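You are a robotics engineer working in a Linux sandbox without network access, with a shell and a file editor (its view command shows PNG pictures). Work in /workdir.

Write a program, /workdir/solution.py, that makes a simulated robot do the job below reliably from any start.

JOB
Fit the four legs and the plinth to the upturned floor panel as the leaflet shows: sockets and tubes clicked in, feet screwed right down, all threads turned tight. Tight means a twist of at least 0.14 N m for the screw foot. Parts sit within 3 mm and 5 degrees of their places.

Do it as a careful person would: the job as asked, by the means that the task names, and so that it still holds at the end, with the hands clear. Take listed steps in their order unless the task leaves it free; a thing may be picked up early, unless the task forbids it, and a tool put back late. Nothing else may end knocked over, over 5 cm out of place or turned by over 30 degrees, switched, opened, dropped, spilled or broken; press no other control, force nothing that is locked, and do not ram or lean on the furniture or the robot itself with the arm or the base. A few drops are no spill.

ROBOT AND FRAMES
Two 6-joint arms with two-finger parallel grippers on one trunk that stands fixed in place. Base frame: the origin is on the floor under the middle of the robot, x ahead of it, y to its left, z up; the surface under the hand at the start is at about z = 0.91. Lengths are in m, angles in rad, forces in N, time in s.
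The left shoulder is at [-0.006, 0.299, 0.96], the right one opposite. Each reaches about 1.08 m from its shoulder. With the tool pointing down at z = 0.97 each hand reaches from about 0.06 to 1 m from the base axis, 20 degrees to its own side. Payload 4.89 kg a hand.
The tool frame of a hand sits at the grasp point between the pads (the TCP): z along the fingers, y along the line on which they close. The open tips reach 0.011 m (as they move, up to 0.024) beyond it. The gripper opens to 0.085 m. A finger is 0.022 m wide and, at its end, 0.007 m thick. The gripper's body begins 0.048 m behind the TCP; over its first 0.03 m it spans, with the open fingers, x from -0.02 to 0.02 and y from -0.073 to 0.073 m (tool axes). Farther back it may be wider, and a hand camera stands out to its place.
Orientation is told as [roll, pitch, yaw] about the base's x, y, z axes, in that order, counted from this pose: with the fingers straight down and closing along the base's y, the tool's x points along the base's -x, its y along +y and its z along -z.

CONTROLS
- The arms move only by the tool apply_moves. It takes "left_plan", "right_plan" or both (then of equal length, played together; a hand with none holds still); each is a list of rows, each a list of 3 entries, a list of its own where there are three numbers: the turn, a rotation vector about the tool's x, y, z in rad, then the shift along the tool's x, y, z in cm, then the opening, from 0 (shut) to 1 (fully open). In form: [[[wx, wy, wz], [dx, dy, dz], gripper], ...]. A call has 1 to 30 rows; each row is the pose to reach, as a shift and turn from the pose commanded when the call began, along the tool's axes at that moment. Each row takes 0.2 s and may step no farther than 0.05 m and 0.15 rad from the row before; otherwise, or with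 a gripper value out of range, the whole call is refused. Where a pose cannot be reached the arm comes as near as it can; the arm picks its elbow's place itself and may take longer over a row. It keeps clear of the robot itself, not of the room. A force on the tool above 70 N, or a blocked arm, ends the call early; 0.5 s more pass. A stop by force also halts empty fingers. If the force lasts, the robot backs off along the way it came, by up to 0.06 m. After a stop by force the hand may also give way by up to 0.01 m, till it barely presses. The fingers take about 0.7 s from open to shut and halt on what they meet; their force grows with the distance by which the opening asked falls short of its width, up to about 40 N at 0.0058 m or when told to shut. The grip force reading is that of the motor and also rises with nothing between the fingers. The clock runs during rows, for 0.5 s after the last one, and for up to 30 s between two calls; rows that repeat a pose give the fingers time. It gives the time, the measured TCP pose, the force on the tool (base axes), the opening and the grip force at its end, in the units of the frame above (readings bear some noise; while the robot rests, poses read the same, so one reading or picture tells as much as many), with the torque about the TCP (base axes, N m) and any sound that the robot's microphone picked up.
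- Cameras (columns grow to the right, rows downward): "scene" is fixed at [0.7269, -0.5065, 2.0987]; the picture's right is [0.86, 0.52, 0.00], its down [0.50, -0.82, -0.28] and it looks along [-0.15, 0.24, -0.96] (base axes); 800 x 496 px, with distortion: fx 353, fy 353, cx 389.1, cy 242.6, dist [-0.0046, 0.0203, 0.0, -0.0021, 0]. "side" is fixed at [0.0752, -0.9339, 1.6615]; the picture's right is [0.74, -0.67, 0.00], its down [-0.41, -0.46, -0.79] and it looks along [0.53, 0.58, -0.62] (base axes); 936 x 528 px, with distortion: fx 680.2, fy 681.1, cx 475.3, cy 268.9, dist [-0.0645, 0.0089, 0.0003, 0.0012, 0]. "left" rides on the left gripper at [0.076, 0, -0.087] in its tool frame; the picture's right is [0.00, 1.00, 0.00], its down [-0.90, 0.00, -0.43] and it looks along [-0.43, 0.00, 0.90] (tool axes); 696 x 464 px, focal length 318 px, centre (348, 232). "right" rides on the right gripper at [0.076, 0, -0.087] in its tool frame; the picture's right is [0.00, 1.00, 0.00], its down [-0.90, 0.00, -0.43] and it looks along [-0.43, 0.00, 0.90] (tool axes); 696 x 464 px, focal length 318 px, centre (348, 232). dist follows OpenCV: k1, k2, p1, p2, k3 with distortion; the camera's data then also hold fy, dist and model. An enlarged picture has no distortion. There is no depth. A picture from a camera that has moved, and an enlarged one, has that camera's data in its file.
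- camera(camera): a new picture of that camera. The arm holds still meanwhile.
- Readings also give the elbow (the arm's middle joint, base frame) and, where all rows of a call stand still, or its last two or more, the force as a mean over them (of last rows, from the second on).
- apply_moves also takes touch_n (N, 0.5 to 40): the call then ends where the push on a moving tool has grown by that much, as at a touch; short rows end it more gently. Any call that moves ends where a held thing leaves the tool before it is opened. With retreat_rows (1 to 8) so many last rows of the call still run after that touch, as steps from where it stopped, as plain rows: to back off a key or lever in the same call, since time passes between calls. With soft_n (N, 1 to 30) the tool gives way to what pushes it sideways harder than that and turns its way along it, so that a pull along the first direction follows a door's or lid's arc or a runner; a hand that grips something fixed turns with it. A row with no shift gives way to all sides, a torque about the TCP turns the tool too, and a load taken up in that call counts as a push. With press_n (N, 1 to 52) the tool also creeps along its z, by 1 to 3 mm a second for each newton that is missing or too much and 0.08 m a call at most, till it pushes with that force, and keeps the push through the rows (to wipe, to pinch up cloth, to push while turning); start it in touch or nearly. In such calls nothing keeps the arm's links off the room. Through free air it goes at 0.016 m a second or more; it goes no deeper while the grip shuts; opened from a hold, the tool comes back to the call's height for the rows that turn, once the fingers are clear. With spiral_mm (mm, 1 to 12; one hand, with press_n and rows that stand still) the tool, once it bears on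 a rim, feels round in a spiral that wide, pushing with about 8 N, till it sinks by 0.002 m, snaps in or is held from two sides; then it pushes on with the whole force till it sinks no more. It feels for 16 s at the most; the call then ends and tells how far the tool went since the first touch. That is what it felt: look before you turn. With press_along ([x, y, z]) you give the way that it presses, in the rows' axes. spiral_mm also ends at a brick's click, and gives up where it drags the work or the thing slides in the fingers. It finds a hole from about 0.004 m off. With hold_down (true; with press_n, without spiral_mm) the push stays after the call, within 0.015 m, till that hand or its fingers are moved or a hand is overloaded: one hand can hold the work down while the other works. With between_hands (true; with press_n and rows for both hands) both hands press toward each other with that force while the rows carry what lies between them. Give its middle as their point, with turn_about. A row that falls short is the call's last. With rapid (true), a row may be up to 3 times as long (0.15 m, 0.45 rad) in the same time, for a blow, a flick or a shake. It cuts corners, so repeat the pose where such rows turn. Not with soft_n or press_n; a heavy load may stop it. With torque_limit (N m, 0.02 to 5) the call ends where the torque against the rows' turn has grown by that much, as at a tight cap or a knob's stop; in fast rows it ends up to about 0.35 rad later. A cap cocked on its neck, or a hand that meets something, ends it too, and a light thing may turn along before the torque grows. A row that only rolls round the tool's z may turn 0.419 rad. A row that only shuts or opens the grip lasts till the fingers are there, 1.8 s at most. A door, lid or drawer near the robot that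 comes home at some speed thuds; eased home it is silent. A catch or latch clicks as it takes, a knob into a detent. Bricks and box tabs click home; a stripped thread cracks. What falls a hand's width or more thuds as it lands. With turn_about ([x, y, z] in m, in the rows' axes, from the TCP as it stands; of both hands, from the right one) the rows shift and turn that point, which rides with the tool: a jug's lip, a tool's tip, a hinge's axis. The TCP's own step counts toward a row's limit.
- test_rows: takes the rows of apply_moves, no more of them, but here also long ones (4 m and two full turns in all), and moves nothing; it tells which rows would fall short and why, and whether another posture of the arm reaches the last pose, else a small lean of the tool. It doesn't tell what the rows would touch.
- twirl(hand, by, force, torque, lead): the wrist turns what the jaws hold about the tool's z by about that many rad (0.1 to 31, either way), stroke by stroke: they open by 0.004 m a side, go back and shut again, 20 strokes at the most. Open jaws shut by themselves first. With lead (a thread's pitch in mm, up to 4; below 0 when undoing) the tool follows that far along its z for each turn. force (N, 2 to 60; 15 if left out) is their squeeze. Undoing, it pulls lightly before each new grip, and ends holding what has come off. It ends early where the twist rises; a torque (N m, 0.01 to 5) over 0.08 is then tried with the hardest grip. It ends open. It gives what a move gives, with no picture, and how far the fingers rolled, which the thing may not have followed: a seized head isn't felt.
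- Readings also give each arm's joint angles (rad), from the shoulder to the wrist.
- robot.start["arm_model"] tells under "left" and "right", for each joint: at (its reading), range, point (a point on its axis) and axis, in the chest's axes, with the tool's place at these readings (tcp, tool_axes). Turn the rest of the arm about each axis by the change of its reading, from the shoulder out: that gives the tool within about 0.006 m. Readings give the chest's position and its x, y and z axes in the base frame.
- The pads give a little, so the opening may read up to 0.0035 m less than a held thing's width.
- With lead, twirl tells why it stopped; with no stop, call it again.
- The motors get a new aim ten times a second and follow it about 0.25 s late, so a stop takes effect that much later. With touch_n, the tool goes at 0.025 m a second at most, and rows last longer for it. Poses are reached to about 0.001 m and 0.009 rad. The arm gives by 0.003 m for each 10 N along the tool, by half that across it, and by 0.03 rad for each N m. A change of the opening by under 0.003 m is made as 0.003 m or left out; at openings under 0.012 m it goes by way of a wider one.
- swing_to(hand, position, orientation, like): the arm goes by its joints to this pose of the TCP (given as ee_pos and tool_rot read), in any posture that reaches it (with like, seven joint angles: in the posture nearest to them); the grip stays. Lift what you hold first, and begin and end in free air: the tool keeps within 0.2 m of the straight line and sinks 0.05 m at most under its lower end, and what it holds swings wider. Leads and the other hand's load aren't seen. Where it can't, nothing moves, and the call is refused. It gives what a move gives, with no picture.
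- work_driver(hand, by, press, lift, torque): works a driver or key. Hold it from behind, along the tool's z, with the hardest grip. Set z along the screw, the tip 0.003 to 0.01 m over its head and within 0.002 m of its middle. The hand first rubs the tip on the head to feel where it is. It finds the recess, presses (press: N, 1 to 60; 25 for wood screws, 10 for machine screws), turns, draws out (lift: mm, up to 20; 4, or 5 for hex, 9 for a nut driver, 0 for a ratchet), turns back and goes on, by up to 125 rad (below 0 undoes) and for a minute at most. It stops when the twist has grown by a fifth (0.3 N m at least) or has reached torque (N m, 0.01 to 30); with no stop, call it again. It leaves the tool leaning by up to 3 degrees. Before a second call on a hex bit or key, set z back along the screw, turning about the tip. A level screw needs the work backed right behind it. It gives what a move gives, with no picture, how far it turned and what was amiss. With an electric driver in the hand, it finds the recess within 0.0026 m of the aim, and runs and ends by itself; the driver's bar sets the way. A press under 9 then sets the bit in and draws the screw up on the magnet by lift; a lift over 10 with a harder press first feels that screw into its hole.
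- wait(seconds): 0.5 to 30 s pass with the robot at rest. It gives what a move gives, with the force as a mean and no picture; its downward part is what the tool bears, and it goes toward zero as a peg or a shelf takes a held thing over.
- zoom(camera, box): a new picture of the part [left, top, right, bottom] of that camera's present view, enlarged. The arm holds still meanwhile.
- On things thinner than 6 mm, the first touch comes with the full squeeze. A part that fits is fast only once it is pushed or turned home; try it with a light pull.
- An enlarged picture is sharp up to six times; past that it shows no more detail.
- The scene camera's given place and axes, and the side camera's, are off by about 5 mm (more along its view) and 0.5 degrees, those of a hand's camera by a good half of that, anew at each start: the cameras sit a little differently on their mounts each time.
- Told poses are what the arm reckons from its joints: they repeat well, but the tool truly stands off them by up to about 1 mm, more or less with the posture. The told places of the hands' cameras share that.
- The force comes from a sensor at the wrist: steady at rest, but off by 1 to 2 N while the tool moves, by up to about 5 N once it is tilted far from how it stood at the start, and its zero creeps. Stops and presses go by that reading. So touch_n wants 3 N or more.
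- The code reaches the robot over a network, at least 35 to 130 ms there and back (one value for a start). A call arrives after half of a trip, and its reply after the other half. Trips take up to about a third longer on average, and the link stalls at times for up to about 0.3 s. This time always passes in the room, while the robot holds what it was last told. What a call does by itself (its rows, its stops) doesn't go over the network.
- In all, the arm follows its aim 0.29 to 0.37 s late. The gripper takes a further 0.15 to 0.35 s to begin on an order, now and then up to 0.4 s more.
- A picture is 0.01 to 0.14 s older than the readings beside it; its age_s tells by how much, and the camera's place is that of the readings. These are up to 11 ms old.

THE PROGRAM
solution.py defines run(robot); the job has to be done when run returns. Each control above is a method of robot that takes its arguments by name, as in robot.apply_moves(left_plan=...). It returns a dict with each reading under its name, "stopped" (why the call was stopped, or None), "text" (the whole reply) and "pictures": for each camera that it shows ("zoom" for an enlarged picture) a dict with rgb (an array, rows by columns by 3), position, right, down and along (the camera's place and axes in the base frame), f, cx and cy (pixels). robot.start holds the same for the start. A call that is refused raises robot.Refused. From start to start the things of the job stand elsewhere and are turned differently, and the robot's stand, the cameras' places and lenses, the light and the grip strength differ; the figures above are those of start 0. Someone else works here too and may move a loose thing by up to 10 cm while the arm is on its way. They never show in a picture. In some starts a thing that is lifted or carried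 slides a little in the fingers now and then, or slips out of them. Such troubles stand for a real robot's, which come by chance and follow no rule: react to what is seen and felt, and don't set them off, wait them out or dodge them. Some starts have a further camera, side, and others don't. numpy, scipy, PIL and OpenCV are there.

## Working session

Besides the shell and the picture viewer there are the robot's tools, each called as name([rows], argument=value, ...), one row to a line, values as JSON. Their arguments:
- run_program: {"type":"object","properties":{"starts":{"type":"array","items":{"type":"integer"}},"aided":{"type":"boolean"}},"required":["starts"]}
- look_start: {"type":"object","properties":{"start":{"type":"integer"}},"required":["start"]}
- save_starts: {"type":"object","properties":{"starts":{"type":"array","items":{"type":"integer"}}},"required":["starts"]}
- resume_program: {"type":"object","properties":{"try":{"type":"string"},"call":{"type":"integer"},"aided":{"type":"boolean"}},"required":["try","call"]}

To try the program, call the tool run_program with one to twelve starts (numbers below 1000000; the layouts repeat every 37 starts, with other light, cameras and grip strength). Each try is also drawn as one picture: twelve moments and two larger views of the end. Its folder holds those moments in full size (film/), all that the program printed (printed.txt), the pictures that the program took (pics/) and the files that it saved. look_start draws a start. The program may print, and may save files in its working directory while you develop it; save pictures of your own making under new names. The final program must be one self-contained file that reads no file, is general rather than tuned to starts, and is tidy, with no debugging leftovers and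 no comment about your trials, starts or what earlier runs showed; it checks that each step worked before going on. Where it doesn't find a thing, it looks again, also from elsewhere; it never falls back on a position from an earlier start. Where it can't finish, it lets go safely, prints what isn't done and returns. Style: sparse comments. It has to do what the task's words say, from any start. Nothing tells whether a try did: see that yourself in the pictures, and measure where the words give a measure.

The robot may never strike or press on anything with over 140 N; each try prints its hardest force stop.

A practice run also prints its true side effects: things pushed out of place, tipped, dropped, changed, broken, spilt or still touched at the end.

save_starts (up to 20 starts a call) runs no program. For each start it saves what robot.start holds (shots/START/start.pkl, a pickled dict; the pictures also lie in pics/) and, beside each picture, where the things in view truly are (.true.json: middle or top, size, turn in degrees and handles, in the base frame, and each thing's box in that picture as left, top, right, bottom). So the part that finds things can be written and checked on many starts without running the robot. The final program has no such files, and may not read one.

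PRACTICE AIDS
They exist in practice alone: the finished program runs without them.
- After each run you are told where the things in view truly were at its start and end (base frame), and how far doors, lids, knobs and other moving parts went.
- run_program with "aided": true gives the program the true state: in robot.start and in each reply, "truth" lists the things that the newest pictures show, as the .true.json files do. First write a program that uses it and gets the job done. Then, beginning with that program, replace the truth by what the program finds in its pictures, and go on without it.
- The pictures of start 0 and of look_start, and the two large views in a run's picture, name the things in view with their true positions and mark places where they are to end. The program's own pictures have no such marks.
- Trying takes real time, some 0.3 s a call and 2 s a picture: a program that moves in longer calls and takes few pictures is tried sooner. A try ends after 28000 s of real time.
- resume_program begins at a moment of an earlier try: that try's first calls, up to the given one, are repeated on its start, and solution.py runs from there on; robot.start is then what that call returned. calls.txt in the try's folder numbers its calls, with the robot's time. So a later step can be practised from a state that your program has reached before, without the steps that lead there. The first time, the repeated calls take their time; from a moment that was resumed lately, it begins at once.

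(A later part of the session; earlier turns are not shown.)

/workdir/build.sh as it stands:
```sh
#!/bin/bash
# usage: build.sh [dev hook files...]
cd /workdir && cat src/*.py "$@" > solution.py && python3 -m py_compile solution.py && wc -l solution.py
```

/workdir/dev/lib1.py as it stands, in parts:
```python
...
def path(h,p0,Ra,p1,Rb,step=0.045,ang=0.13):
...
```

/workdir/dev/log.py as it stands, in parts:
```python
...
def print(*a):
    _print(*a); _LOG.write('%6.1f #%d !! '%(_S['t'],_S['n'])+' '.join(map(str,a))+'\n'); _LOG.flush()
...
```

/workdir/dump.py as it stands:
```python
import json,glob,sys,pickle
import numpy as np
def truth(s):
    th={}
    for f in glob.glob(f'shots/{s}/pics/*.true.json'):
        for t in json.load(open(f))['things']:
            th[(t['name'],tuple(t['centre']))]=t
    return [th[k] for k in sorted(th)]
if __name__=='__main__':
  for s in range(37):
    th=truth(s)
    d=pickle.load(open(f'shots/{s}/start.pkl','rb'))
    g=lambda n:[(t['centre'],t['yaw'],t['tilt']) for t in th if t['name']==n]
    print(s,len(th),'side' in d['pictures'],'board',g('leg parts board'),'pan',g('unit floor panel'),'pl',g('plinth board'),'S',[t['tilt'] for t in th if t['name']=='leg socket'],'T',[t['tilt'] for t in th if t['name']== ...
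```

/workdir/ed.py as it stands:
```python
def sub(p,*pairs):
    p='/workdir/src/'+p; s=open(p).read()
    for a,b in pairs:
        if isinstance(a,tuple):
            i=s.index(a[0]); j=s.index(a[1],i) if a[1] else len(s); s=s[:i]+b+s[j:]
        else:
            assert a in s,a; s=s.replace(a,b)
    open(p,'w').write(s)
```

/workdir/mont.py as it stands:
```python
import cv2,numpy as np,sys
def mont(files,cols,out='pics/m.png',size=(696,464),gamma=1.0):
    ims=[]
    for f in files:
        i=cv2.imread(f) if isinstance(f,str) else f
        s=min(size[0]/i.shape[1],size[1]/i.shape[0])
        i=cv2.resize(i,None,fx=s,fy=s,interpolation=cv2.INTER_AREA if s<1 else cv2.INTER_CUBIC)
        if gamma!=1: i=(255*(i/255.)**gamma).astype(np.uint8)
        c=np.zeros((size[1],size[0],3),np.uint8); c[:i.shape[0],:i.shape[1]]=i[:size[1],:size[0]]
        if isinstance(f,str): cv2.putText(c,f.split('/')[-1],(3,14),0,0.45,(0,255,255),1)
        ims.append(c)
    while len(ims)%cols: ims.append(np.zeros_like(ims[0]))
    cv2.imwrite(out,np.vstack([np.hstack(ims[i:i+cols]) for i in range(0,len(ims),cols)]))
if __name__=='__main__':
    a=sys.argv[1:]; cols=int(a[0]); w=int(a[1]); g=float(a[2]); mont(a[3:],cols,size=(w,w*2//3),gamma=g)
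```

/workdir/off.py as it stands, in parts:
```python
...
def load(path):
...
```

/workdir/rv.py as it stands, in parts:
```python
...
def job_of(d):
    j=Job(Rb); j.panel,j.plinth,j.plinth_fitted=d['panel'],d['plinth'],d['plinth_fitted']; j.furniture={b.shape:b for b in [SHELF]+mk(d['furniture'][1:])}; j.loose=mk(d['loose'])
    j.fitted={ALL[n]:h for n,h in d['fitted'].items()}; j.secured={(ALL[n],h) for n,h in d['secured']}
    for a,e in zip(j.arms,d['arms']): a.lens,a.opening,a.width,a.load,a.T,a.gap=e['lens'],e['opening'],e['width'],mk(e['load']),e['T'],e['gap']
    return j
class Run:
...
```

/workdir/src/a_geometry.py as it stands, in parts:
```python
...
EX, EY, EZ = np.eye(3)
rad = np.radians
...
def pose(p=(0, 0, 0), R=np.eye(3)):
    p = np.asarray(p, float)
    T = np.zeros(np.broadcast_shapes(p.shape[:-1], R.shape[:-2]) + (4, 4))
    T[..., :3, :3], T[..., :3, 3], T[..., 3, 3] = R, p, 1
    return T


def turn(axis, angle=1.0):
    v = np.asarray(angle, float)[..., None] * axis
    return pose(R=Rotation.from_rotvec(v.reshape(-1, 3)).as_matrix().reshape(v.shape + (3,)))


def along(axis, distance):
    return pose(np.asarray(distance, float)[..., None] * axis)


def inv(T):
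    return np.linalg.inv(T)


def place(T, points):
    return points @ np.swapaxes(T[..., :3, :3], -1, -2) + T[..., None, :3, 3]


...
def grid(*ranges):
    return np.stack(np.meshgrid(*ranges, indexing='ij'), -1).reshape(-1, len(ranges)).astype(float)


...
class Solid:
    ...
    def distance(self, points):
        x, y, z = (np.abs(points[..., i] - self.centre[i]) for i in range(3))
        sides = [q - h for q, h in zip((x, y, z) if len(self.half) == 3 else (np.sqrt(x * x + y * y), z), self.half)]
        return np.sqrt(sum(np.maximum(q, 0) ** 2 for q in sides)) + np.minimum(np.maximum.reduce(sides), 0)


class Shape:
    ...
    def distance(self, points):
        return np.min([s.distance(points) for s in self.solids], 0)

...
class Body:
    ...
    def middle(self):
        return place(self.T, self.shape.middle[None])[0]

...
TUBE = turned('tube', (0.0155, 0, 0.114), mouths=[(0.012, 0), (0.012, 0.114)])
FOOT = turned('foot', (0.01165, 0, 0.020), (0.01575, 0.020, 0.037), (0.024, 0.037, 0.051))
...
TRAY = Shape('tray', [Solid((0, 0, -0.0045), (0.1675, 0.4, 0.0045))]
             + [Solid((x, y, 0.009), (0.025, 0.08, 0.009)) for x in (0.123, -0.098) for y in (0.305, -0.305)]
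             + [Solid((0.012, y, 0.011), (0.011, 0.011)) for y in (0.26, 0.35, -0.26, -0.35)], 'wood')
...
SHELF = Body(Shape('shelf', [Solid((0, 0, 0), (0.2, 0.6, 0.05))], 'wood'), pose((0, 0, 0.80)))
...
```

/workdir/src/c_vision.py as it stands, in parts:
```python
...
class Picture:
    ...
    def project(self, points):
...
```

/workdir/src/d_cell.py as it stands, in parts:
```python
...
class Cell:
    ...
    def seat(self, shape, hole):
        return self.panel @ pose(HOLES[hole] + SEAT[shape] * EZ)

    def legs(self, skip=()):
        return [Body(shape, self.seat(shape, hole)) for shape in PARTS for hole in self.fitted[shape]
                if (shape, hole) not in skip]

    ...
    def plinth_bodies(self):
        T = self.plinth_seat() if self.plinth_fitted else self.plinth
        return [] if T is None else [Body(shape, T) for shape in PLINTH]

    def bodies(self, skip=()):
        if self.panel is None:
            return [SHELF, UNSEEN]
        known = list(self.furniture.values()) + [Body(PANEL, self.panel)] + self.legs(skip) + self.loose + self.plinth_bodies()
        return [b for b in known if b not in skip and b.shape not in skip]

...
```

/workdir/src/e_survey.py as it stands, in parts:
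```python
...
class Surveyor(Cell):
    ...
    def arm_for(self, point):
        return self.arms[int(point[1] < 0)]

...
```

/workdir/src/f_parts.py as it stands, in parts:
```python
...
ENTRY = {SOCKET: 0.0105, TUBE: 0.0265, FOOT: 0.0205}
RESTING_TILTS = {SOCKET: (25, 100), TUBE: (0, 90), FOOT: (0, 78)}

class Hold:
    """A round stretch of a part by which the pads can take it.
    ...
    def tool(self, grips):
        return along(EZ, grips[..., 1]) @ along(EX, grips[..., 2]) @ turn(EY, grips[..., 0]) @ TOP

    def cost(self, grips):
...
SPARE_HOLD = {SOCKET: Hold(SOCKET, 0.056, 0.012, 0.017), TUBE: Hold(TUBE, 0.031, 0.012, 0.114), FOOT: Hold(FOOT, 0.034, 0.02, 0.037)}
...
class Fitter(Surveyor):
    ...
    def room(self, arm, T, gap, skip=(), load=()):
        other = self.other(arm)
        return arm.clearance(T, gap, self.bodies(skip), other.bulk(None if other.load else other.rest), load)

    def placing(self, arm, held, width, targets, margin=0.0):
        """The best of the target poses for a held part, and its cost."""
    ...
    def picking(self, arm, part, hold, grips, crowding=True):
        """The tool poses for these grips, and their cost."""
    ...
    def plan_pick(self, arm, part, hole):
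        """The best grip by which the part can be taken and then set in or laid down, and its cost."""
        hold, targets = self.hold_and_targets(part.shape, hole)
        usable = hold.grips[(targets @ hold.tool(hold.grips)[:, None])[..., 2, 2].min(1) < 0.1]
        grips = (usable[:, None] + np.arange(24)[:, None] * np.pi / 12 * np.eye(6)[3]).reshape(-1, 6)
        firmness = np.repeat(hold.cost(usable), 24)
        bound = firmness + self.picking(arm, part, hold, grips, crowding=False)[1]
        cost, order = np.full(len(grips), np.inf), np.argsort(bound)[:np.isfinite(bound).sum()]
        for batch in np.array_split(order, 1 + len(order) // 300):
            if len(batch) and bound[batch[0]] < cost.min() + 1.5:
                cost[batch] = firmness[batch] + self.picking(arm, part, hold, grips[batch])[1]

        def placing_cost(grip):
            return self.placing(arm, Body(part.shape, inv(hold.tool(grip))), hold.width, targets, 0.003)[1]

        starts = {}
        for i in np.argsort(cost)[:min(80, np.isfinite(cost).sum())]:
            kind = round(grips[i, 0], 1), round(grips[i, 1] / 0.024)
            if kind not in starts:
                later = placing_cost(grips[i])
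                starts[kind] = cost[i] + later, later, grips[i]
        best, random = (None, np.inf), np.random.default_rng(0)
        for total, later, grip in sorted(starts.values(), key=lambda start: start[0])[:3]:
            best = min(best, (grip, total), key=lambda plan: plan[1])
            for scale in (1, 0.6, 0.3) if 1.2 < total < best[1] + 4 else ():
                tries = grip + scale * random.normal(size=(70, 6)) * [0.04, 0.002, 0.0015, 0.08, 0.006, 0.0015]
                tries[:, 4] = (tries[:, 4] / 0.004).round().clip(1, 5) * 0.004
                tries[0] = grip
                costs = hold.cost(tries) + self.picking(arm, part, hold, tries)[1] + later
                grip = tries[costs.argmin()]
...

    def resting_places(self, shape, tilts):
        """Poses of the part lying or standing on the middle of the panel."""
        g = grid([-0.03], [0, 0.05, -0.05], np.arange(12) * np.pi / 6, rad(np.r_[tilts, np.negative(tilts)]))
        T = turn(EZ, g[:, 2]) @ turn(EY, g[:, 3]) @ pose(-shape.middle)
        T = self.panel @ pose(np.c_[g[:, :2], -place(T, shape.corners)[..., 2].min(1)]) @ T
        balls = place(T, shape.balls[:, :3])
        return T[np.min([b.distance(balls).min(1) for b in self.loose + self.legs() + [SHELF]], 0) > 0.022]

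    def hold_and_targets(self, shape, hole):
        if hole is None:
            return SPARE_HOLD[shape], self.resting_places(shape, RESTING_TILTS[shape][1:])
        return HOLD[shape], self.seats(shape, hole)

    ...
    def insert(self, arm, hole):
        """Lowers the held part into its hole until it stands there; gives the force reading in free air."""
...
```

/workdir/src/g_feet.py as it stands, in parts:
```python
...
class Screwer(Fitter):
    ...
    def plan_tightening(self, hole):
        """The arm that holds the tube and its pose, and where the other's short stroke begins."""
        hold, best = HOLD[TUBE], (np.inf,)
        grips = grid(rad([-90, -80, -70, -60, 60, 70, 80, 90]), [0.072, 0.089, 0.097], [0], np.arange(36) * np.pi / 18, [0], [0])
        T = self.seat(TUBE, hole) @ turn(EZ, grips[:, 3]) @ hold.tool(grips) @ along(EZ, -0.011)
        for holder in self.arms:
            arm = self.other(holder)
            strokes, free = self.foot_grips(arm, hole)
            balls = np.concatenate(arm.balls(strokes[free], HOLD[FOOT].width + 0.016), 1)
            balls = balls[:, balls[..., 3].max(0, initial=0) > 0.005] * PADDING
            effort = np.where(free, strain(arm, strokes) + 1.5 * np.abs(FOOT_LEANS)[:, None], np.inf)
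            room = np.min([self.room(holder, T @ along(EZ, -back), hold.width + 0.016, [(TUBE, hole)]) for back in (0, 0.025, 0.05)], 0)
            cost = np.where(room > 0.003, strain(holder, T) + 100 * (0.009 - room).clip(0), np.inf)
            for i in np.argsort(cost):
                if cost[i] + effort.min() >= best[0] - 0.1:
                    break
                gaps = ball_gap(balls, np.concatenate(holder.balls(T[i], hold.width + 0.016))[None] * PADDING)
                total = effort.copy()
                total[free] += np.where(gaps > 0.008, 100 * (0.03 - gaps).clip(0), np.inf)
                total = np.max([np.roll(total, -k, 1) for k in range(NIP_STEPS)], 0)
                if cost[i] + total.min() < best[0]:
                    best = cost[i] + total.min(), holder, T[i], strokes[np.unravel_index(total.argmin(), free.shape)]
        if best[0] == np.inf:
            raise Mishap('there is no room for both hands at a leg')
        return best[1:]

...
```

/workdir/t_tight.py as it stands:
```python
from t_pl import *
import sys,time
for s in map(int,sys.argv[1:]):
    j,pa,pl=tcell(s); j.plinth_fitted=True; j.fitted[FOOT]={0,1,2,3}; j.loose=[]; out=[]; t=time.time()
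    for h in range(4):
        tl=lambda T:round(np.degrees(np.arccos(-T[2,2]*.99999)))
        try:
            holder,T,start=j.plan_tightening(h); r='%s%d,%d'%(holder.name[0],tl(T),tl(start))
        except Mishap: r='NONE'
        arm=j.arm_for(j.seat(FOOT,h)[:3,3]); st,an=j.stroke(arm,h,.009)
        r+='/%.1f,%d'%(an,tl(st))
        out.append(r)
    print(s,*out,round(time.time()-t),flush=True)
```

run_program(starts=[0,8,11,23], aided=true)

```text
start 0: the program ran to its end; ended at 1293 s after 667 calls; force stops 0; side effects: none; picture: runs/021_start0/film.png
truly, at the start (base frame, m): unit floor panel middle [0.574, -0.046, 0.928], turned -90.0 degrees; plinth board middle [0.852, -0.024, 0.991], turned -83.0 degrees; leg socket middle [0.483, 0.204, 0.947], turned -89.0 degrees; leg socket middle [0.422, 0.283, 0.94], turned -174.0 degrees; leg socket middle [0.42, -0.301, 0.938], turned -134.0 degrees; leg socket middle [0.442, -0.398, 0.941], turned -26.0 degrees; leg tube middle [0.569, 0.225, 0.935], turned 151.0 degrees; leg tube middle [0.639, 0.259, 0.935], turned 155.0 degrees; leg tube middle [0.572, -0.301, 0.935], turned -167.0 degrees; leg tube middle [0.555, -0.418, 0.935], turned -170.0 degrees; screw foot middle [0.513, 0.356, 0.935], turned -39.0 degrees; screw foot middle [0.743, 0.335, 0.944], turned 172.0 degrees; screw foot middle [0.656, -0.305, 0.944], turned 72.0 degrees; screw foot middle [0.66, -0.431, 0.944], turned 165.0 degrees; leg parts board middle [0.583, -0.055, 0.925], turned -89.0 degrees
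truly, at the end (base frame, m): unit floor panel middle [0.573, -0.045, 0.928], turned -90.0 degrees; plinth board middle [0.646, -0.044, 1.009], turned -90.0 degrees; leg socket middle [0.617, 0.086, 0.948], turned -134.0 degrees; leg socket middle [0.467, 0.085, 0.948], turned 125.0 degrees; leg socket middle [0.468, -0.175, 0.948], turned -131.0 degrees; leg socket middle [0.618, -0.174, 0.948], turned -13.0 degrees; leg tube middle [0.617, 0.086, 1.0], turned 20.0 degrees; leg tube middle [0.467, 0.085, 1.0], turned 23.0 degrees; leg tube middle [0.468, -0.175, 1.0], turned 151.0 degrees; leg tube middle [0.618, -0.174, 1.0], turned -73.0 degrees; screw foot middle [0.617, 0.086, 1.062], turned -77.0 degrees; screw foot middle [0.467, 0.085, 1.062], turned 130.0 degrees; screw foot middle [0.618, -0.174, 1.062], turned -141.0 degrees; screw foot middle [0.468, -0.175, 1.062], turned -180.0 degrees
Trying again: a tube could not be reached.
All parts are fitted.
end t=1293 calls 667 pics 131 cpu 75

start 8: the program ran to its end; ended at 1416 s after 686 calls; force stops 0; side effects: none; picture: runs/021_start8/film.png
truly, at the start (base frame, m): unit floor panel middle [0.639, 0.0, 0.928], turned -90.0 degrees; plinth board middle [0.987, 0.027, 0.982], turned 89.0 degrees; leg socket middle [0.474, 0.275, 0.94], turned -92.0 degrees; leg socket middle [0.475, 0.381, 0.938], turned 126.0 degrees; leg socket middle [0.483, -0.252, 0.94], turned -21.0 degrees; leg socket middle [0.499, -0.415, 0.932], turned -25.0 degrees; leg tube middle [0.641, 0.298, 0.935], turned 36.0 degrees; leg tube middle [0.682, 0.389, 0.935], turned 100.0 degrees; leg tube middle [0.596, -0.202, 0.935], turned 154.0 degrees; leg tube middle [0.627, -0.292, 0.935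], turned 141.0 degrees; screw foot middle [0.721, 0.278, 0.945], turned -90.0 degrees; screw foot middle [0.829, 0.338, 0.929], turned -23.0 degrees; screw foot middle [0.695, -0.24, 0.944], turned 1.0 degrees; screw foot middle [0.769, -0.436, 0.929], turned -10.0 degrees; leg parts board middle [0.639, 0.0, 0.925], turned -90.0 degrees
truly, at the end (base frame, m): unit floor panel middle [0.637, -0.002, 0.928], turned -88.0 degrees; plinth board middle [0.709, 0.001, 1.009], turned -88.0 degrees; leg socket middle [0.676, 0.129, 0.948], turned -107.0 degrees; leg socket middle [0.526, 0.124, 0.948], turned 124.0 degrees; leg socket middle [0.536, -0.136, 0.948], turned 1.0 degrees; leg socket middle [0.686, -0.131, 0.948], turned -105.0 degrees; leg tube middle [0.526, 0.124, 1.0], turned 7.0 degrees; leg tube middle [0.676, 0.129, 1.0], turned 46.0 degrees; leg tube middle [0.536, -0.136, 1.0], turned 130.0 degrees; leg tube middle [0.686, -0.131, 1.0], turned -166.0 degrees; screw foot middle [0.676, 0.129, 1.062], turned -117.0 degrees; screw foot middle [0.526, 0.124, 1.062], turned 101.0 degrees; screw foot middle [0.686, -0.131, 1.062], turned -93.0 degrees; screw foot middle [0.536, -0.136, 1.062], turned 65.0 degrees
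All parts are fitted.
end t=1416 calls 686 pics 129 cpu 73

start 11: the program ran to its end; ended at 1497 s after 739 calls; force stops 0; side effects: none; picture: runs/021_start11/film.png
truly, at the start (base frame, m): unit floor panel middle [0.794, -0.053, 0.928], turned -90.0 degrees; plinth board middle [1.02, -0.05, 0.991], turned -90.0 degrees; leg socket middle [0.746, 0.186, 0.941], turned -99.0 degrees; leg socket middle [0.619, 0.33, 0.932], turned -58.0 degrees; leg socket middle [0.654, -0.315, 0.941], turned -43.0 degrees; leg socket middle [0.637, -0.42, 0.94], turned 146.0 degrees; leg tube middle [0.83, 0.228, 0.935], turned 36.0 degrees; leg tube middle [0.806, 0.335, 0.935], turned -51.0 degrees; leg tube middle [0.795, -0.279, 0.935], turned -5.0 degrees; leg tube middle [0.846, -0.384, 0.935], turned 14.0 degrees; screw foot middle [1.029, 0.227, 0.935], turned -13.0 degrees; screw foot middle [0.934, 0.36, 0.935], turned -179.0 degrees; screw foot middle [0.916, -0.313, 0.945], turned -90.0 degrees; screw foot middle [0.884, -0.465, 0.935], turned 61.0 degrees; leg parts board middle [0.794, -0.053, 0.925], turned -90.0 degrees
truly, at the end (base frame, m): unit floor panel middle [0.794, -0.053, 0.928], turned -90.0 degrees; plinth board middle [0.866, -0.052, 1.009], turned -90.0 degrees; leg socket middle [0.839, 0.077, 0.948], turned -117.0 degrees; leg socket middle [0.689, 0.077, 0.948], turned -102.0 degrees; leg socket middle [0.839, -0.183, 0.948], turned -41.0 degrees; leg socket middle [0.689, -0.183, 0.948], turned -103.0 degrees; leg tube middle [0.689, 0.077, 1.0], turned 59.0 degrees; leg tube middle [0.839, 0.077, 1.0], turned 148.0 degrees; leg tube middle [0.689, -0.183, 1.0], turned -165.0 degrees; leg tube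 middle [0.839, -0.183, 1.0], turned 98.0 degrees; screw foot middle [1.029, 0.227, 0.935], turned -13.0 degrees; screw foot middle [0.839, 0.077, 1.062], turned 98.0 degrees; screw foot middle [0.916, -0.313, 0.945], turned -90.0 degrees; screw foot middle [0.839, -0.183, 1.062], turned 82.0 degrees
Trying again: the right hand did not grip the leg.
Trying again: the right hand did not grip the leg.
Trying again: the right hand did not grip the leg.
Trying again: the right hand did not grip the leg.
Trying again: the right hand did not grip the leg.
Trying again: the right hand did not grip the leg.
Trying again: the right hand did not grip the leg.
Trying again: the right hand did not grip the leg.
Trying again: the right hand did not grip the leg.
Trying again: the right hand did not grip the leg.
Giving up: too many tries.
Not done: foot 2, foot 3, foot 4.
end t=1497 calls 739 pics 143 cpu 72

start 23: the program ran to its end; ended at 1432 s after 697 calls; force stops 0; side effects: none; picture: runs/021_start23/film.png
truly, at the start (base frame, m): unit floor panel middle [0.739, -0.15, 0.928], turned -90.0 degrees; plinth board middle [1.003, -0.153, 0.991], turned -91.0 degrees; leg socket middle [0.596, 0.092, 0.941], turned -136.0 degrees; leg socket middle [0.64, 0.255, 0.938], turned -175.0 degrees; leg socket middle [0.583, -0.485, 0.94], turned -20.0 degrees; leg socket middle [0.67, -0.575, 0.932], turned -17.0 degrees; leg tube middle [0.708, 0.111, 0.935], turned -120.0 degrees; leg tube middle [0.779, 0.135, 0.935], turned 149.0 degrees; leg tube middle [0.713, -0.419, 0.935], turned -114.0 degrees; leg tube middle [0.765, -0.569, 0.932], turned -90.0 degrees; screw foot middle [0.931, 0.17, 0.929], turned 70.0 degrees; screw foot middle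 [0.86, 0.327, 0.935], turned -153.0 degrees; screw foot middle [0.822, -0.496, 0.945], turned -140.0 degrees; screw foot middle [0.782, -0.406, 0.944], turned 16.0 degrees; leg parts board middle [0.739, -0.15, 0.925], turned -90.0 degrees
truly, at the end (base frame, m): unit floor panel middle [0.74, -0.15, 0.928], turned -90.0 degrees; plinth board middle [0.814, -0.15, 1.009], turned -90.0 degrees; leg socket middle [0.634, -0.02, 0.948], turned -5.0 degrees; leg socket middle [0.784, -0.02, 0.948], turned -94.0 degrees; leg socket middle [0.634, -0.28, 0.948], turned -60.0 degrees; leg socket middle [0.784, -0.28, 0.948], turned 73.0 degrees; leg tube middle [0.634, -0.02, 1.0], turned 132.0 degrees; leg tube middle [0.784, -0.02, 1.0], turned 150.0 degrees; leg tube middle [0.634, -0.28, 1.0], turned 169.0 degrees; leg tube middle [0.784, -0.28, 1.0], turned -91.0 degrees; screw foot middle [0.634, -0.02, 1.062], turned -96.0 degrees; screw foot middle [0.86, 0.327, 0.935], turned -153.0 degrees; screw foot middle [0.634, -0.28, 1.062], turned -156.0 degrees; screw foot middle [0.784, -0.28, 1.062], turned -116.0 degrees
Trying again: a foot cannot be gripped as it lies.
Trying again: a foot cannot be gripped.
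Trying again: a foot cannot be gripped.
Trying again: a foot cannot be gripped.
Trying again: a foot cannot be gripped.
Trying again: a foot cannot be gripped.
Trying again: a foot cannot be gripped.
Trying again: a foot cannot be gripped.
Trying again: a foot cannot be gripped.
Trying again: a foot cannot be gripped.
Giving up: too many tries.
Not done: foot 1.
end t=1432 calls 697 pics 161 cpu 80
```

```bash
cd /workdir && ./lg.sh 021_start0 021_start8 | cut -c1-150 | head -50; grep -n "!!" -B9 runs/021_start11/log.txt | head -32 | cut -c1-150; grep "twist" runs/021_*/log.txt | awk '{printf "%s ", $5} END{print ""}'
```

```text
== 021_start0
 220.7 #112 p37 lowered 10 [-0.2, 0.3, 9.6] [0.5, -0.2, 1.1]
 224.5 #113 p37 lowered None [1.59, -0.0, 0.32] [-0.2, 0.2, 3.1]
 340.3 #170 p50 short [-2.3, -8.2, -35.9]
 340.3 #170 !! Trying again: a tube could not be reached.
 375.0 #190 p59 before 0.81 5.0
 600.8 #293 p87 plinth on 0.76 [3.2, -0.0, -3.5] [-0.01, -1.05, 0.3] 2.26 ERR [-0.8, -0.4, -2.5] yaw -89.4/-90.0 tilt 1
 646.4 #312 p92 lowered 10 [0.5, -0.7, 9.7] [-1.3, -3.8, 7.7]
 813.5 #403 p103 lowered 10 [0.5, 1.0, 16.8] [0.1, 1.3, 0.8]
 817.7 #404 p103 lowered None [0.6, 2.1, 7.6] [0.3, 0.1, 1.6]
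1292.8 #667 !! All parts are fitted.
1292.8 #667 !! end t=1293 calls 667 pics 131 cpu 75
== 021_start8
 141.3 #65 p27 lowered 10 [0.2, -0.3, 8.4] [0.6, 0.2, 0.6]
 148.8 #66 p27 lowered None [3.8, -1.9, -0.6] [0.3, 0.3, 2.2]
 235.1 #109 p37 make way [0.0, 0.0, 0.0] [30.0, 30.0, 30.0] 30.0
 290.0 #136 p42 lowered 10 [0.4, -0.5, 8.5] [-0.4, -0.8, 1.8]
 293.0 #137 p42 lowered None [-0.25, -0.79, 0.06] [-0.2, -0.7, 1.8]
 383.1 #179 p52 in hand 0.84 [-13.8, 0.8, 6.1] [0.1, 27.5, 0.1] ERR [-0.1, 0.9, 1.5] tilt 27.2/28
 402.9 #186 p53 lowered 10 [0.7, -1.0, 3.7] [0.9, -2.3, 1.9]
 541.5 #250 p69 turn left 20.0 [0.0, 21.0, -0.0] [-0.07, 0.08] 52
 553.2 #253 p70 standing 0.45 [0.06, 1.52, -0.33] [-0.01, -0.0, -0.01] ERR [-1.6, 2.4, -1.2] yaw 88.7/89.0 tilt 0
 561.8 #256 p70 pinched 16.0 [-0.4, 0.0, 3.7] [0.01, -0.47, 0.18]
 678.9 #309 p86 plinth on 0.72 [1.33, -0.96, -1.92] [0.21, -0.46, 0.57] 1.2 ERR [-0.9, 0.6, -1.2] yaw -87.7/-88.0 tilt 0
 900.3 #415 p101 lowered 10 [0.5, -1.1, 17.7] [1.2, -2.2, 1.1]
 905.6 #416 p101 lowered None [0.5, -2.5, 8.1] [0.7, -0.8, 1.3]
1074.1 #510 p112 lowered 10 [-0.1, -0.4, 17.4] [-2.0, -2.0, -1.5]
1077.1 #511 p112 lowered None [-0.3, -0.4, 9.2] [-0.1, 0.4, 0.5]
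1259.4 #603 p123 make way [-0.58, -0.58, 0.58] [29.2, 30.0, 30.0] 21.5
1388.6 #672 p127 twist 0.18
1415.6 #686 !! All parts are fitted.
1415.6 #686 !! end t=1416 calls 686 pics 129 cpu 73
180-1066.1 #471 p105 nip 0.09
181-1067.1 #472 p105 nip 0.09
182-1068.0 #473 p105 nip 0.08
183-1069.0 #474 p105 nip 0.08
184-1069.9 #475 p105 nip 0.07
185-1071.3 #476 p105 twist 0.05
186-1077.1 #481 p107 panel 0.6 [-0.24, -0.51] PERR [-0.4, -0.0]
187-1077.1 #481 p107 target 0.68 [0.65, 0.57, 0.26] PERR [-0.7, -0.5]
188-1077.1 #481 p107 tighten 48.0 70.0 holder=right
189:1085.3 #484 !! Trying again: the right hand did not grip the leg.
--
198-1108.9 #499 p109 nip 0.08
199-1109.9 #500 p109 nip 0.09
200-1110.8 #501 p109 nip 0.08
201-1111.8 #502 p109 nip 0.08
202-1112.7 #503 p109 nip 0.07
203-1114.0 #504 p109 twist 0.06
204-1122.2 #509 p111 panel 0.6 [-0.55, -0.49] PERR [-0.3, 0.1]
205-1122.2 #509 p111 target 0.69 [0.99, 0.69, 0.08] PERR [-0.8, -0.4]
206-1122.2 #509 p111 tighten 48.0 70.0 holder=right
207:1130.6 #512 !! Trying again: the right hand did not grip the leg.
--
216-1154.0 #527 p113 nip 0.08
217-1154.9 #528 p113 nip 0.08
218-1155.8 #529 p113 nip 0.08
219-1156.8 #530 p113 nip 0.07
220-1157.7 #531 p113 nip 0.07
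221-1159.1 #532 p113 twist 0.07
222-1166.8 #537 p115 panel 0.62 [-0.33, -0.31] PERR [-0.2, -0.2]
223-1166.8 #537 p115 target 0.67 [0.82, 0.71, -0.12] PERR [-0.5, -0.6]
224-1166.8 #537 p115 tighten 48.0 70.0 holder=right
225:1175.1 #540 !! Trying again: the right hand did not grip the leg.
twist twist twist twist 0.07 0.26 0.07 0.27 twist twist 0.05 0.06 0.07 0.07 0.05 0.07 0.07 0.06 0.07 0.08 twist twist twist twist 0.07 0.51 twist twist twist 0.24 0.06 0.26 0.1 0.18 0.33 
```

```bash
cd /workdir && cat > t_x.py <<'E'
from rv import *
r=Run('021_start11')
for n in range(481,487):
    j=job_of(r.states[n]); a=j.arms[1]; print(n,(1e3*(a.T[:3,3]-j.seat(TUBE,1)[:3,3])).round(1),a.T[:3,2].round(2),a.T[:3,0].round(2),round(a.gap*1e3,1),round(a.opening*1e3,1))
E
python3 t_x.py; sed -n '482,487p' runs/021_start11/calls.txt | cut -c1-260; grep -h " twist " runs/021_*/log.txt | awk '{printf "%s ", $NF} END{print ""}'; grep -h "tighten" runs/021_*/log.txt | cut -c14-70 | sort | uniq -c | sort -k1,1nr | awk '{printf "%s,%s,%s ", $(NF-2),$(NF-1),$NF} END{print ""}' | sed 's/holder=//g'
```

```text
481 [  7.8 -54.5 236.5] [ 0.    0.53 -0.85] [-0.38 -0.78 -0.49] 61.6 47.0
482 [-44.8 -36.2  93.8] [ 0.72  0.6  -0.35] [-0.27 -0.22 -0.94] 46.8 47.0
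483 [-7.5 -6.8 75.7] [ 0.71  0.61 -0.35] [-0.26 -0.22 -0.94] 46.8 0.0
484 [-7.3 -7.  75.8] [ 0.72  0.61 -0.34] [-0.26 -0.22 -0.94] 42.1 56.1
485 [-7.3 -7.  75.8] [ 0.72  0.61 -0.34] [-0.26 -0.22 -0.94] 56.6 56.1
486 [-36.4 -31.5  89. ] [ 0.72  0.61 -0.34] [-0.27 -0.22 -0.94] 56.6 56.1
482 1080.5 s apply_moves
483 1083.3 s apply_moves
484 1085.3 s apply_moves
485 1086.7 s apply_moves
486 1089.0 s apply_moves
487 1092.1 s apply_moves
0.07 0.25 0.07 0.26 0.07 0.26 0.07 0.27 0.06 0.24 0.05 0.06 0.07 0.07 0.05 0.07 0.07 0.06 0.07 0.08 0.07 0.46 0.06 0.24 0.07 0.51 0.06 0.26 0.06 0.24 0.06 0.26 0.1 0.18 0.33 
12.0,70.0,right 0.26,70.0,left 48.0,70.0,right 0.26,70.0,left 48.0,70.0,right 48.0,70.0,right 0.26,80.0,left 0.26,90.0,left 48.0,70.0,right 48.0,70.0,right 0.26,90.0,left 48.0,70.0,right 0.26,80.0,left 48.0,70.0,right 48.0,70.0,right 48.0,70.0,right 48.0,70.0,right 48.0,70.0,right 12.0,70.0,left 12.0,70.0,right 36.0,70.0,left 0.26,70.0,left 
```

```bash
cd /workdir && python3 - <<'E'
from off import *
import pickle
ims=[]
for s in (24,28,29,30):
    d=pickle.load(open('shots/%d/start.pkl'%s,'rb')); p=Picture(d['pictures']['scene']); im=p.rgb[...,::-1].astype(np.uint8).copy()
    from dump import truth
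    c=[t for t in truth(s) if t['name']=='unit floor panel'][0]['centre']
    for x in(-.08,.05):
        for y in(.47,-.47):
            uv=p.project(np.array([[c[0]+x,c[1]+y,.91]]))[0]; cv2.circle(im,tuple(uv.astype(int)),4,(0,0,255),1)
    im=cv2.resize(im[60:440,130:700],None,fx=1.4,fy=1.4,interpolation=cv2.INTER_CUBIC); cv2.putText(im,str(s),(5,25),0,.8,(0,255,255),2); ims.append(im)
cv2.imwrite('pics/m.png',np.vstack([np.hstack(ims[:2]),np.hstack(ims[2:])]))
E
python3 - <<'E'
import sys; sys.path.insert(0,'/workdir')
from dump import truth
for s in (29,30):
    for t in truth(s):
        if 'panel' in t['name'] or 'board' in t['name']: print(s,t)
E
```

```text
29 {'name': 'leg parts board', 'centre': [0.639, 0.0, 0.925], 'size': [0.8, 0.335, 0.031], 'yaw': -90.0, 'tilt': 0, 'foot_top_z': [0.91, 0.941], 'box': [0, 179, 499, 372]}
29 {'name': 'plinth board', 'centre': [0.893, 0.068, 0.991], 'size': [0.4, 0.083, 0.145], 'yaw': -95.0, 'tilt': 0, 'foot_top_z': [0.919, 1.064], 'box': [157, 408, 386, 464]}
29 {'name': 'unit floor panel', 'centre': [0.63, 0.014, 0.928], 'size': [0.364, 0.301, 0.018], 'yaw': 179.0, 'tilt': 0, 'foot_top_z': [0.919, 0.937], 'box': [67, 160, 325, 382]}
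30 {'name': 'leg parts board', 'centre': [0.683, -0.11, 0.925], 'size': [0.8, 0.335, 0.031], 'yaw': -91.0, 'tilt': 0, 'foot_top_z': [0.91, 0.941], 'box': [0, 247, 517, 423]}
30 {'name': 'plinth board', 'centre': [1.088, -0.121, 0.947], 'size': [0.4, 0.083, 0.145], 'yaw': 84.0, 'tilt': 42, 'foot_top_z': [0.865, 1.029]}
30 {'name': 'unit floor panel', 'centre': [0.683, -0.11, 0.928], 'size': [0.364, 0.301, 0.018], 'yaw': -91.0, 'tilt': 0, 'foot_top_z': [0.919, 0.937], 'box': [81, 262, 356, 421]}
```

View /workdir/pics/m.png

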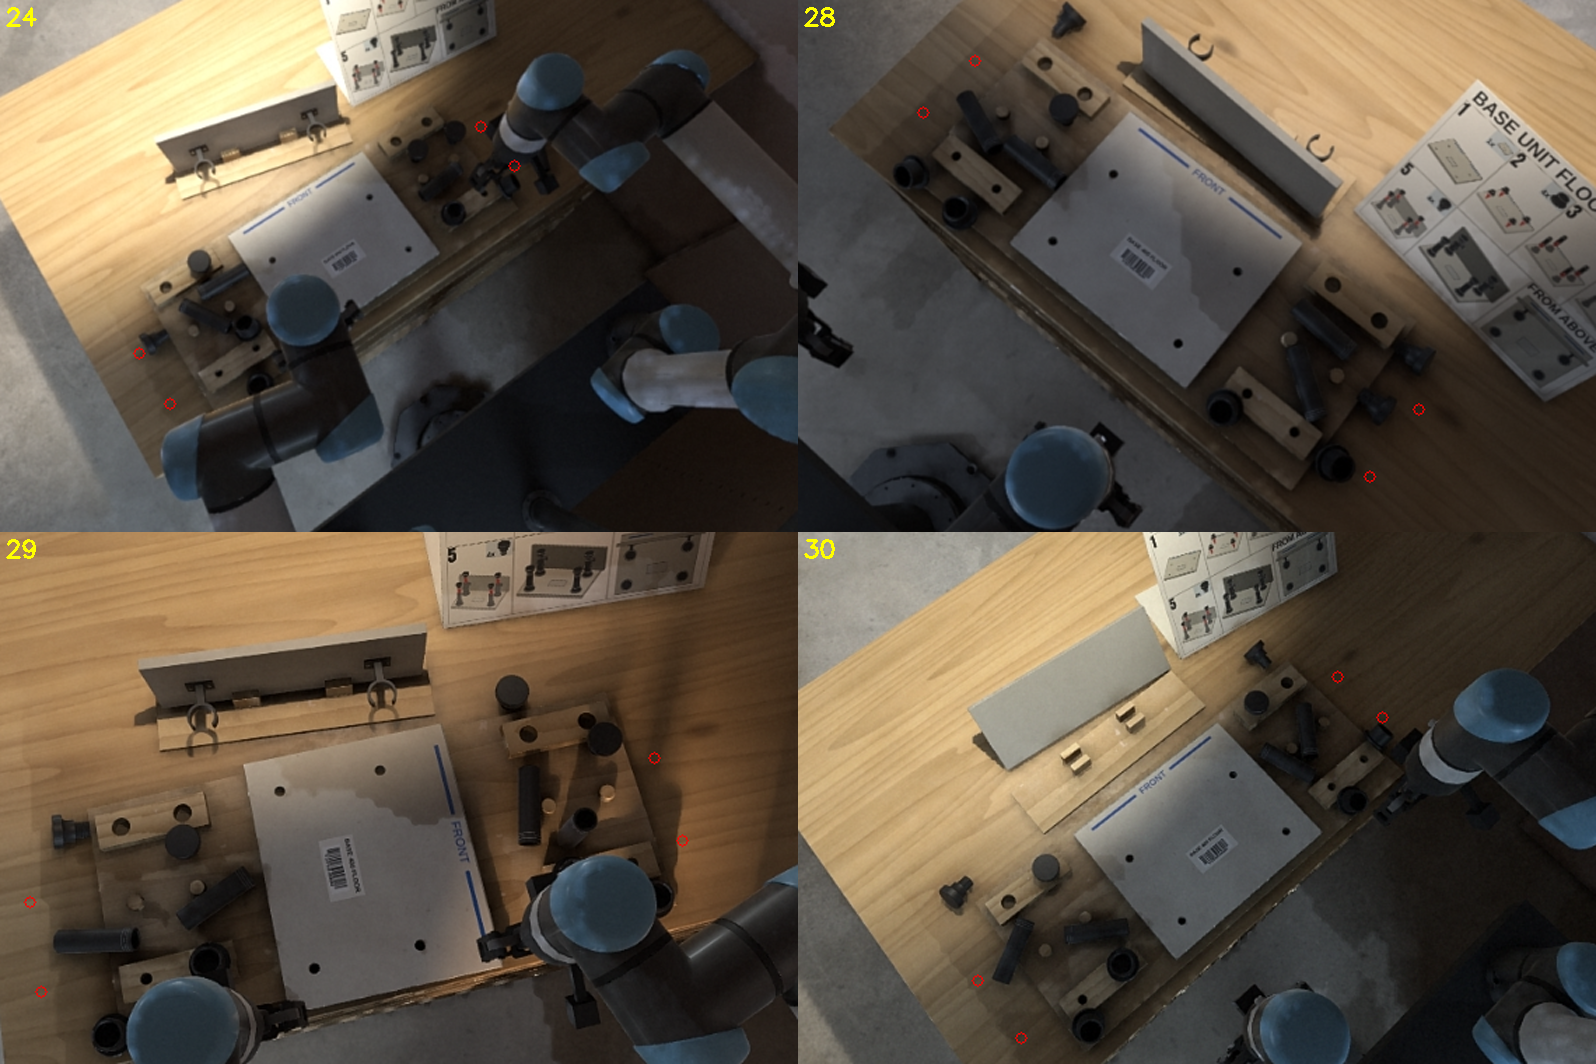

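```bash
cd /workdir && python3 - <<'E'
from ed import sub
sub('g_feet.py',
("""            room = np.min([self.room(holder, T @ along(EZ, -back), hold.width + 0.016, [(TUBE, hole)]) for back in (0, 0.025, 0.05)], 0)
""","""            room = np.min([self.room(holder, T @ along(EZ, -back), hold.width + spare, [(TUBE, hole)])
                           for back, spare in ((0, 0), (0, 0.016), (0.025, 0.016), (0.05, 0.016))], 0)
"""))
sub('f_parts.py',
(("    def resting_places(self","    def hold_and_targets("),'''    def resting_places(self, shape, tilts):
        """Poses of the part lying or standing on the middle of the panel, or between the tray's holders."""
        spots = place(self.panel, grid([-0.03], [0, 0.05, -0.05], [0]))
        if shape is not TUBE:
            spots = np.r_[spots, place(self.furniture[TRAY].T, grid([0.055, -0.03], [0.305, -0.305], [0]))]
        g = grid(np.arange(12) * np.pi / 6, rad(np.r_[tilts, np.negative(tilts)]))
        T = turn(EZ, g[:, 0]) @ turn(EY, g[:, 1]) @ pose(-shape.middle)
        T = (pose(spots)[:, None] @ along(EZ, -place(T, shape.corners)[..., 2].min(1)) @ T).reshape(-1, 4, 4)
        balls = place(T, shape.balls[:, :3])
        return T[np.min([b.distance(balls).min(1) for b in self.loose + self.legs() + self.plinth_bodies() + [SHELF]], 0) > 0.022]

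'''))
E
cat > t_far.py <<'E'
from rv import *
import sys
def show(j,b):
    print(b.middle.round(3),b.T[:3,2].round(2))
    a=j.arm_for(b.middle); t=time.time(); g,c=j.plan_pick(a,b,None)
    if c<np.inf:
        hold,tg=j.hold_and_targets(FOOT,None)
        T=j.picking(a,b,hold,g[None],crowding=False)[0][0]; held=Body(FOOT,inv(hold.tool(g)))
        P,c2=j.placing(a,held,hold.width,j.resting_places(FOOT,RESTING_TILTS[FOOT]))
        print('  ',a.name,round(c,1),T[:3,2].round(2),np.degrees(g[0]).round(),(1e3*g[1:3]).round(),'->',(P[:3,3]-j.panel[:3,3]).round(2),np.degrees(np.arccos(P[2,2])).round(),(P@inv(held.T))[:3,2].round(2),round(c2,1),round(time.time()-t))
for tl in ((0,78),(0,78,95)):
  RESTING_TILTS[FOOT]=tl
  for run in ('021_start23','021_start11'):
    r=Run(run); j=job_of(r.states[max(r.states)])
    for b in j.loose:
        if b.T[2,2]<0: show(j,b)
E
python3 t_far.py; python3 t_tight.py 11 28 23 26 20
```

```text
[0.86  0.327 0.935] [ 0.   -0.01 -1.  ]
[1.03  0.228 0.937] [ 0.01 -0.01 -1.  ]
   left 2.7 [ 0.57 -0.68 -0.46] 118.0 [16. 11.] -> [-0.05 -0.04  0.02] 78.0 [ 0.56 -0.32 -0.76] 0.8 0
[0.86  0.327 0.935] [ 0.   -0.01 -1.  ]
[1.03  0.228 0.937] [ 0.01 -0.01 -1.  ]
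   left 2.2 [ 0.57 -0.68 -0.46] 118.0 [16. 11.] -> [-0.05 -0.04  0.03] 95.0 [ 0.34 -0.2  -0.92] 0.2 1
11 l70,36/2.5,24 r70,36/2.8,12 l70,0/5.6,0 l70,0/5.6,0 1
28 l70,24/2.2,24 r70,48/5.6,0 l70,0/5.6,0 l70,0/5.6,0 1
23 l70,12/2.5,12 r70,48/5.6,0 l70,0/5.6,0 l70,0/5.6,0 1
26 l70,36/2.1,12 r70,36/5.6,0 l70,0/5.6,0 l70,0/5.6,0 1
20 l70,12/2.7,12 r70,48/5.6,0 l70,0/5.6,0 l70,0/5.6,0 1
```

```bash
cd /workdir && cat > t_x.py <<'E'
from rv import *
r=Run('021_start23'); j=job_of(r.states[max(r.states)]); b=j.loose[0]; a=j.arms[0]
RESTING_TILTS[FOOT]=(0,78,95)
for hold in (SPARE_HOLD[FOOT],Hold(FOOT,.048,.037,.051),Hold(FOOT,.0233,0,.02),Hold(FOOT,.0315,.02,.037)):
    g=hold.grips; print(hold.width,{int(l):int((np.degrees(g[:,0]).round()==l).sum()) for l in np.unique(np.degrees(g[:,0]).round()) if l>=75 or l==-180})
    grips = (g[:, None] + np.arange(24)[:, None] * np.pi / 12 * np.eye(6)[3]).reshape(-1, 6)
    T,c=j.picking(a,b,hold,grips); c=c+hold.cost(grips)
    print({int(l):round(float(c[np.degrees(grips[:,0]).round()==l].min()),1) for l in np.unique(np.degrees(g[:,0]).round()) if abs(l)>=90})
print([ (round(1e3*x.distance(b.middle[None])[0]),x.shape.name) for x in j.bodies([b]) if x.distance(b.middle[None])[0]<.1])
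E
python3 t_x.py
```

```text
0.034 {-180: 6, 75: 5, 90: 16, 105: 5, 120: 2, 135: 1, 150: 1, 165: 3}
{-180: 1.1, -165: 1.6, -150: 2.0, -135: 2.1, -120: 29.6, -105: inf, -90: inf, 90: inf, 105: inf, 120: 2.2, 135: 2.1, 150: 2.0, 165: 1.6}
0.048 {-180: 24, 75: 39, 90: 45, 105: 41, 120: 32, 135: 26, 150: 20, 165: 20}
{-180: 2.1, -165: 2.8, -150: 6.9, -135: 9.9, -120: 58.6, -105: inf, -90: inf, 90: inf, 105: inf, 120: 5.9, 135: 9.9, 150: 6.9, 165: 2.8}
0.0233 {-180: 9, 75: 17, 90: 24, 105: 17, 120: 11, 135: 5, 150: 4, 165: 7}
{-180: 0.7, -165: 1.2, -150: 1.5, -135: 1.6, -120: 2.3, -105: inf, -90: inf, 90: inf, 105: inf, 120: 1.4, 135: 1.6, 150: 1.5, 165: 1.2}
0.0315 {-180: 6, 75: 3, 90: 16, 105: 5, 120: 2, 135: 1, 150: 1, 165: 3}
{-180: 1.0, -165: 1.6, -150: 2.0, -135: 2.1, -120: 29.6, -105: inf, -90: inf, 90: inf, 105: inf, 120: 2.2, 135: 2.1, 150: 2.0, 165: 1.6}
[(79, 'tray')]
```

```bash
cd /workdir && python3 - <<'E'
from ed import sub
sub('f_parts.py',
("FOOT: (0, 78)}","FOOT: (0, 78, 95)}"),
(("        cost, order = np.full(len(grips), np.inf), np.argsort(bound)","        best, random = (None"),'''        kinds = np.rint(grips[:, 0] / rad(15)) + 100 * np.rint(grips[:, 1] / 0.024)

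        def placing_cost(grip):
            return self.placing(arm, Body(part.shape, inv(hold.tool(grip))), hold.width, targets, 0.003)[1]

        starts, least, order = {}, 14, np.argsort(bound)
        while len(order) and bound[order[0]] < least + 0.5:
            batch, order = order[:300], order[300:]
            cost = firmness[batch] + self.picking(arm, part, hold, grips[batch])[1]
            for i, own in zip(batch[np.argsort(cost)], np.sort(cost)):
                total, later, _ = starts.get(kinds[i], (np.inf, 0, None))
                if own < least + 8 * (least > 5) + 1.5 and own + later < total:
                    later = placing_cost(grips[i])
                    starts[kinds[i]], least = (own + later, later, grips[i]), min(least, own + later)
            order = order[~np.isin(kinds[order], [kind for kind, start in starts.items() if start[1] == np.inf])]
'''))
E
python3 t_far.py | tail -4; cat t_plan3.py | head -30
```

```text
[0.86  0.327 0.935] [ 0.   -0.01 -1.  ]
   left 2.2 [-0.1  -0.85 -0.52] 122.0 [15. 11.] -> [-0.05  0.01  0.03] 95.0 [ 0.39 -0.22 -0.89] 0.3 1
[1.03  0.228 0.937] [ 0.01 -0.01 -1.  ]
   left 2.2 [ 0.57 -0.68 -0.46] 118.0 [16. 11.] -> [-0.05 -0.04  0.03] 95.0 [ 0.34 -0.2  -0.92] 0.2 1
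from t_plan2 import *
for s in [0,1,2,3,4,5,6,7,8,9,10,11,17,23,25,29][int(sys.argv[1])::2]:
    c=cell2(s); out=[]; t=time.time()
    for shape in PARTS:
        if shape is FOOT: c.plinth_fitted=True
        for _ in range(4):
            try: part,arm,hole=c.choose(shape)
            except Mishap as m: out.append(str(m)); c.fitted[shape]={0,1,2,3}; break
            g,cost=c.plan_pick(arm,part,hole); hold=c.hold_and_targets(shape,hole)[0]; T=c.picking(arm,part,hold,g[None])[0][0]
            if cost>3 or hole is None or arm is not c.arm_for(part.middle): out.append('%s%s%s %.1f t%d b%d o%d y%.1f r%.1f'%(shape.name[0],arm.name[0],hole,cost,np.degrees(np.arccos(-T[2,2])),np.degrees(g[0]),g[4]*1e3,g[5]*1e3,1e3*c.room(arm,T,hold.width+g[4],[part])))
            c.loose.remove(part); c.fitted[shape].add(hole if hole is not None else min({0,1,2,3}-c.fitted[shape]))
    print(s,'%.0fs'%(time.time()-t),' | '.join(out),flush=True)
```

```bash
cd /workdir && python3 - <<'E'
from ed import sub
sub('f_parts.py',
("starts, least, order = {}, 14, np.argsort(bound)","starts, least, order = {}, np.inf, np.argsort(bound)"),
("bound[order[0]] < least + 0.5:","bound[order[0]] < min(least + 0.5, 8):"),
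("own < least + 8 * (least > 5) + 1.5 and","own < least + 4 and"))
E
grep -n "furniture" t_plan2.py t_plan.py | cut -c1-250
```

```text
t_plan2.py:5:    c.furniture+=[Body(LEAFLET,d['leaflet']),Body(TRAY,d['tray'])]; c.loose=[Body(SH[n],T) for n,T in d['loose']]; return c
t_plan.py:10:    c.furniture+=[Body(LEAFLET,d['leaflet']),Body(TRAY,find_tray([p for p in P if p.tag.startswith('side')],c.panel))]
t_plan.py:18:    pickle.dump(dict(panel=c.panel,leaflet=c.furniture[1].T,tray=c.furniture[2].T,plinth=c.plinth,loose=[(b.shape.name,b.T) for b in c.loose]),open(f'pics/cell{start_of(f)}.pkl','wb'))
```

```bash
cd /workdir && sed -i "s/c.furniture+=\[Body(LEAFLET,d\['leaflet'\]),Body(TRAY,d\['tray'\])\]/c.furniture.update({LEAFLET:Body(LEAFLET,d['leaflet']),TRAY:Body(TRAY,d['tray'])})/" t_plan2.py && export OMP_NUM_THREADS=1 OPENBLAS_NUM_THREADS=1 && (timeout 560 python3 t_plan3.py 0 > /tmp/a.txt 2>&1 &  timeout 560 python3 t_plan3.py 1 > /tmp/b.txt 2>&1; wait); sort -n /tmp/a.txt /tmp/b.txt | cut -c1-200
```

```text
0 16s 
1 18s 
2 12s 
3 15s 
4 13s tl0 3.4 t25 b76 o20 y0.2 r1.0
5 11s 
6 11s 
7 13s 
8 18s tr3 3.4 t23 b-90 o20 y-0.0 r2.1
9 13s 
10 15s 
11 15s flNone 2.2 t40 b139 o20 y0.8 r17.9
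17 13s 
23 15s flNone 2.2 t61 b118 o20 y-0.1 r16.3
25 13s 
29 12s 
```

```bash
cd /workdir && ./build.sh dev/log.py && mkdir -p bak && cp -r src bak/src_021
```

```text
2029 solution.py
```

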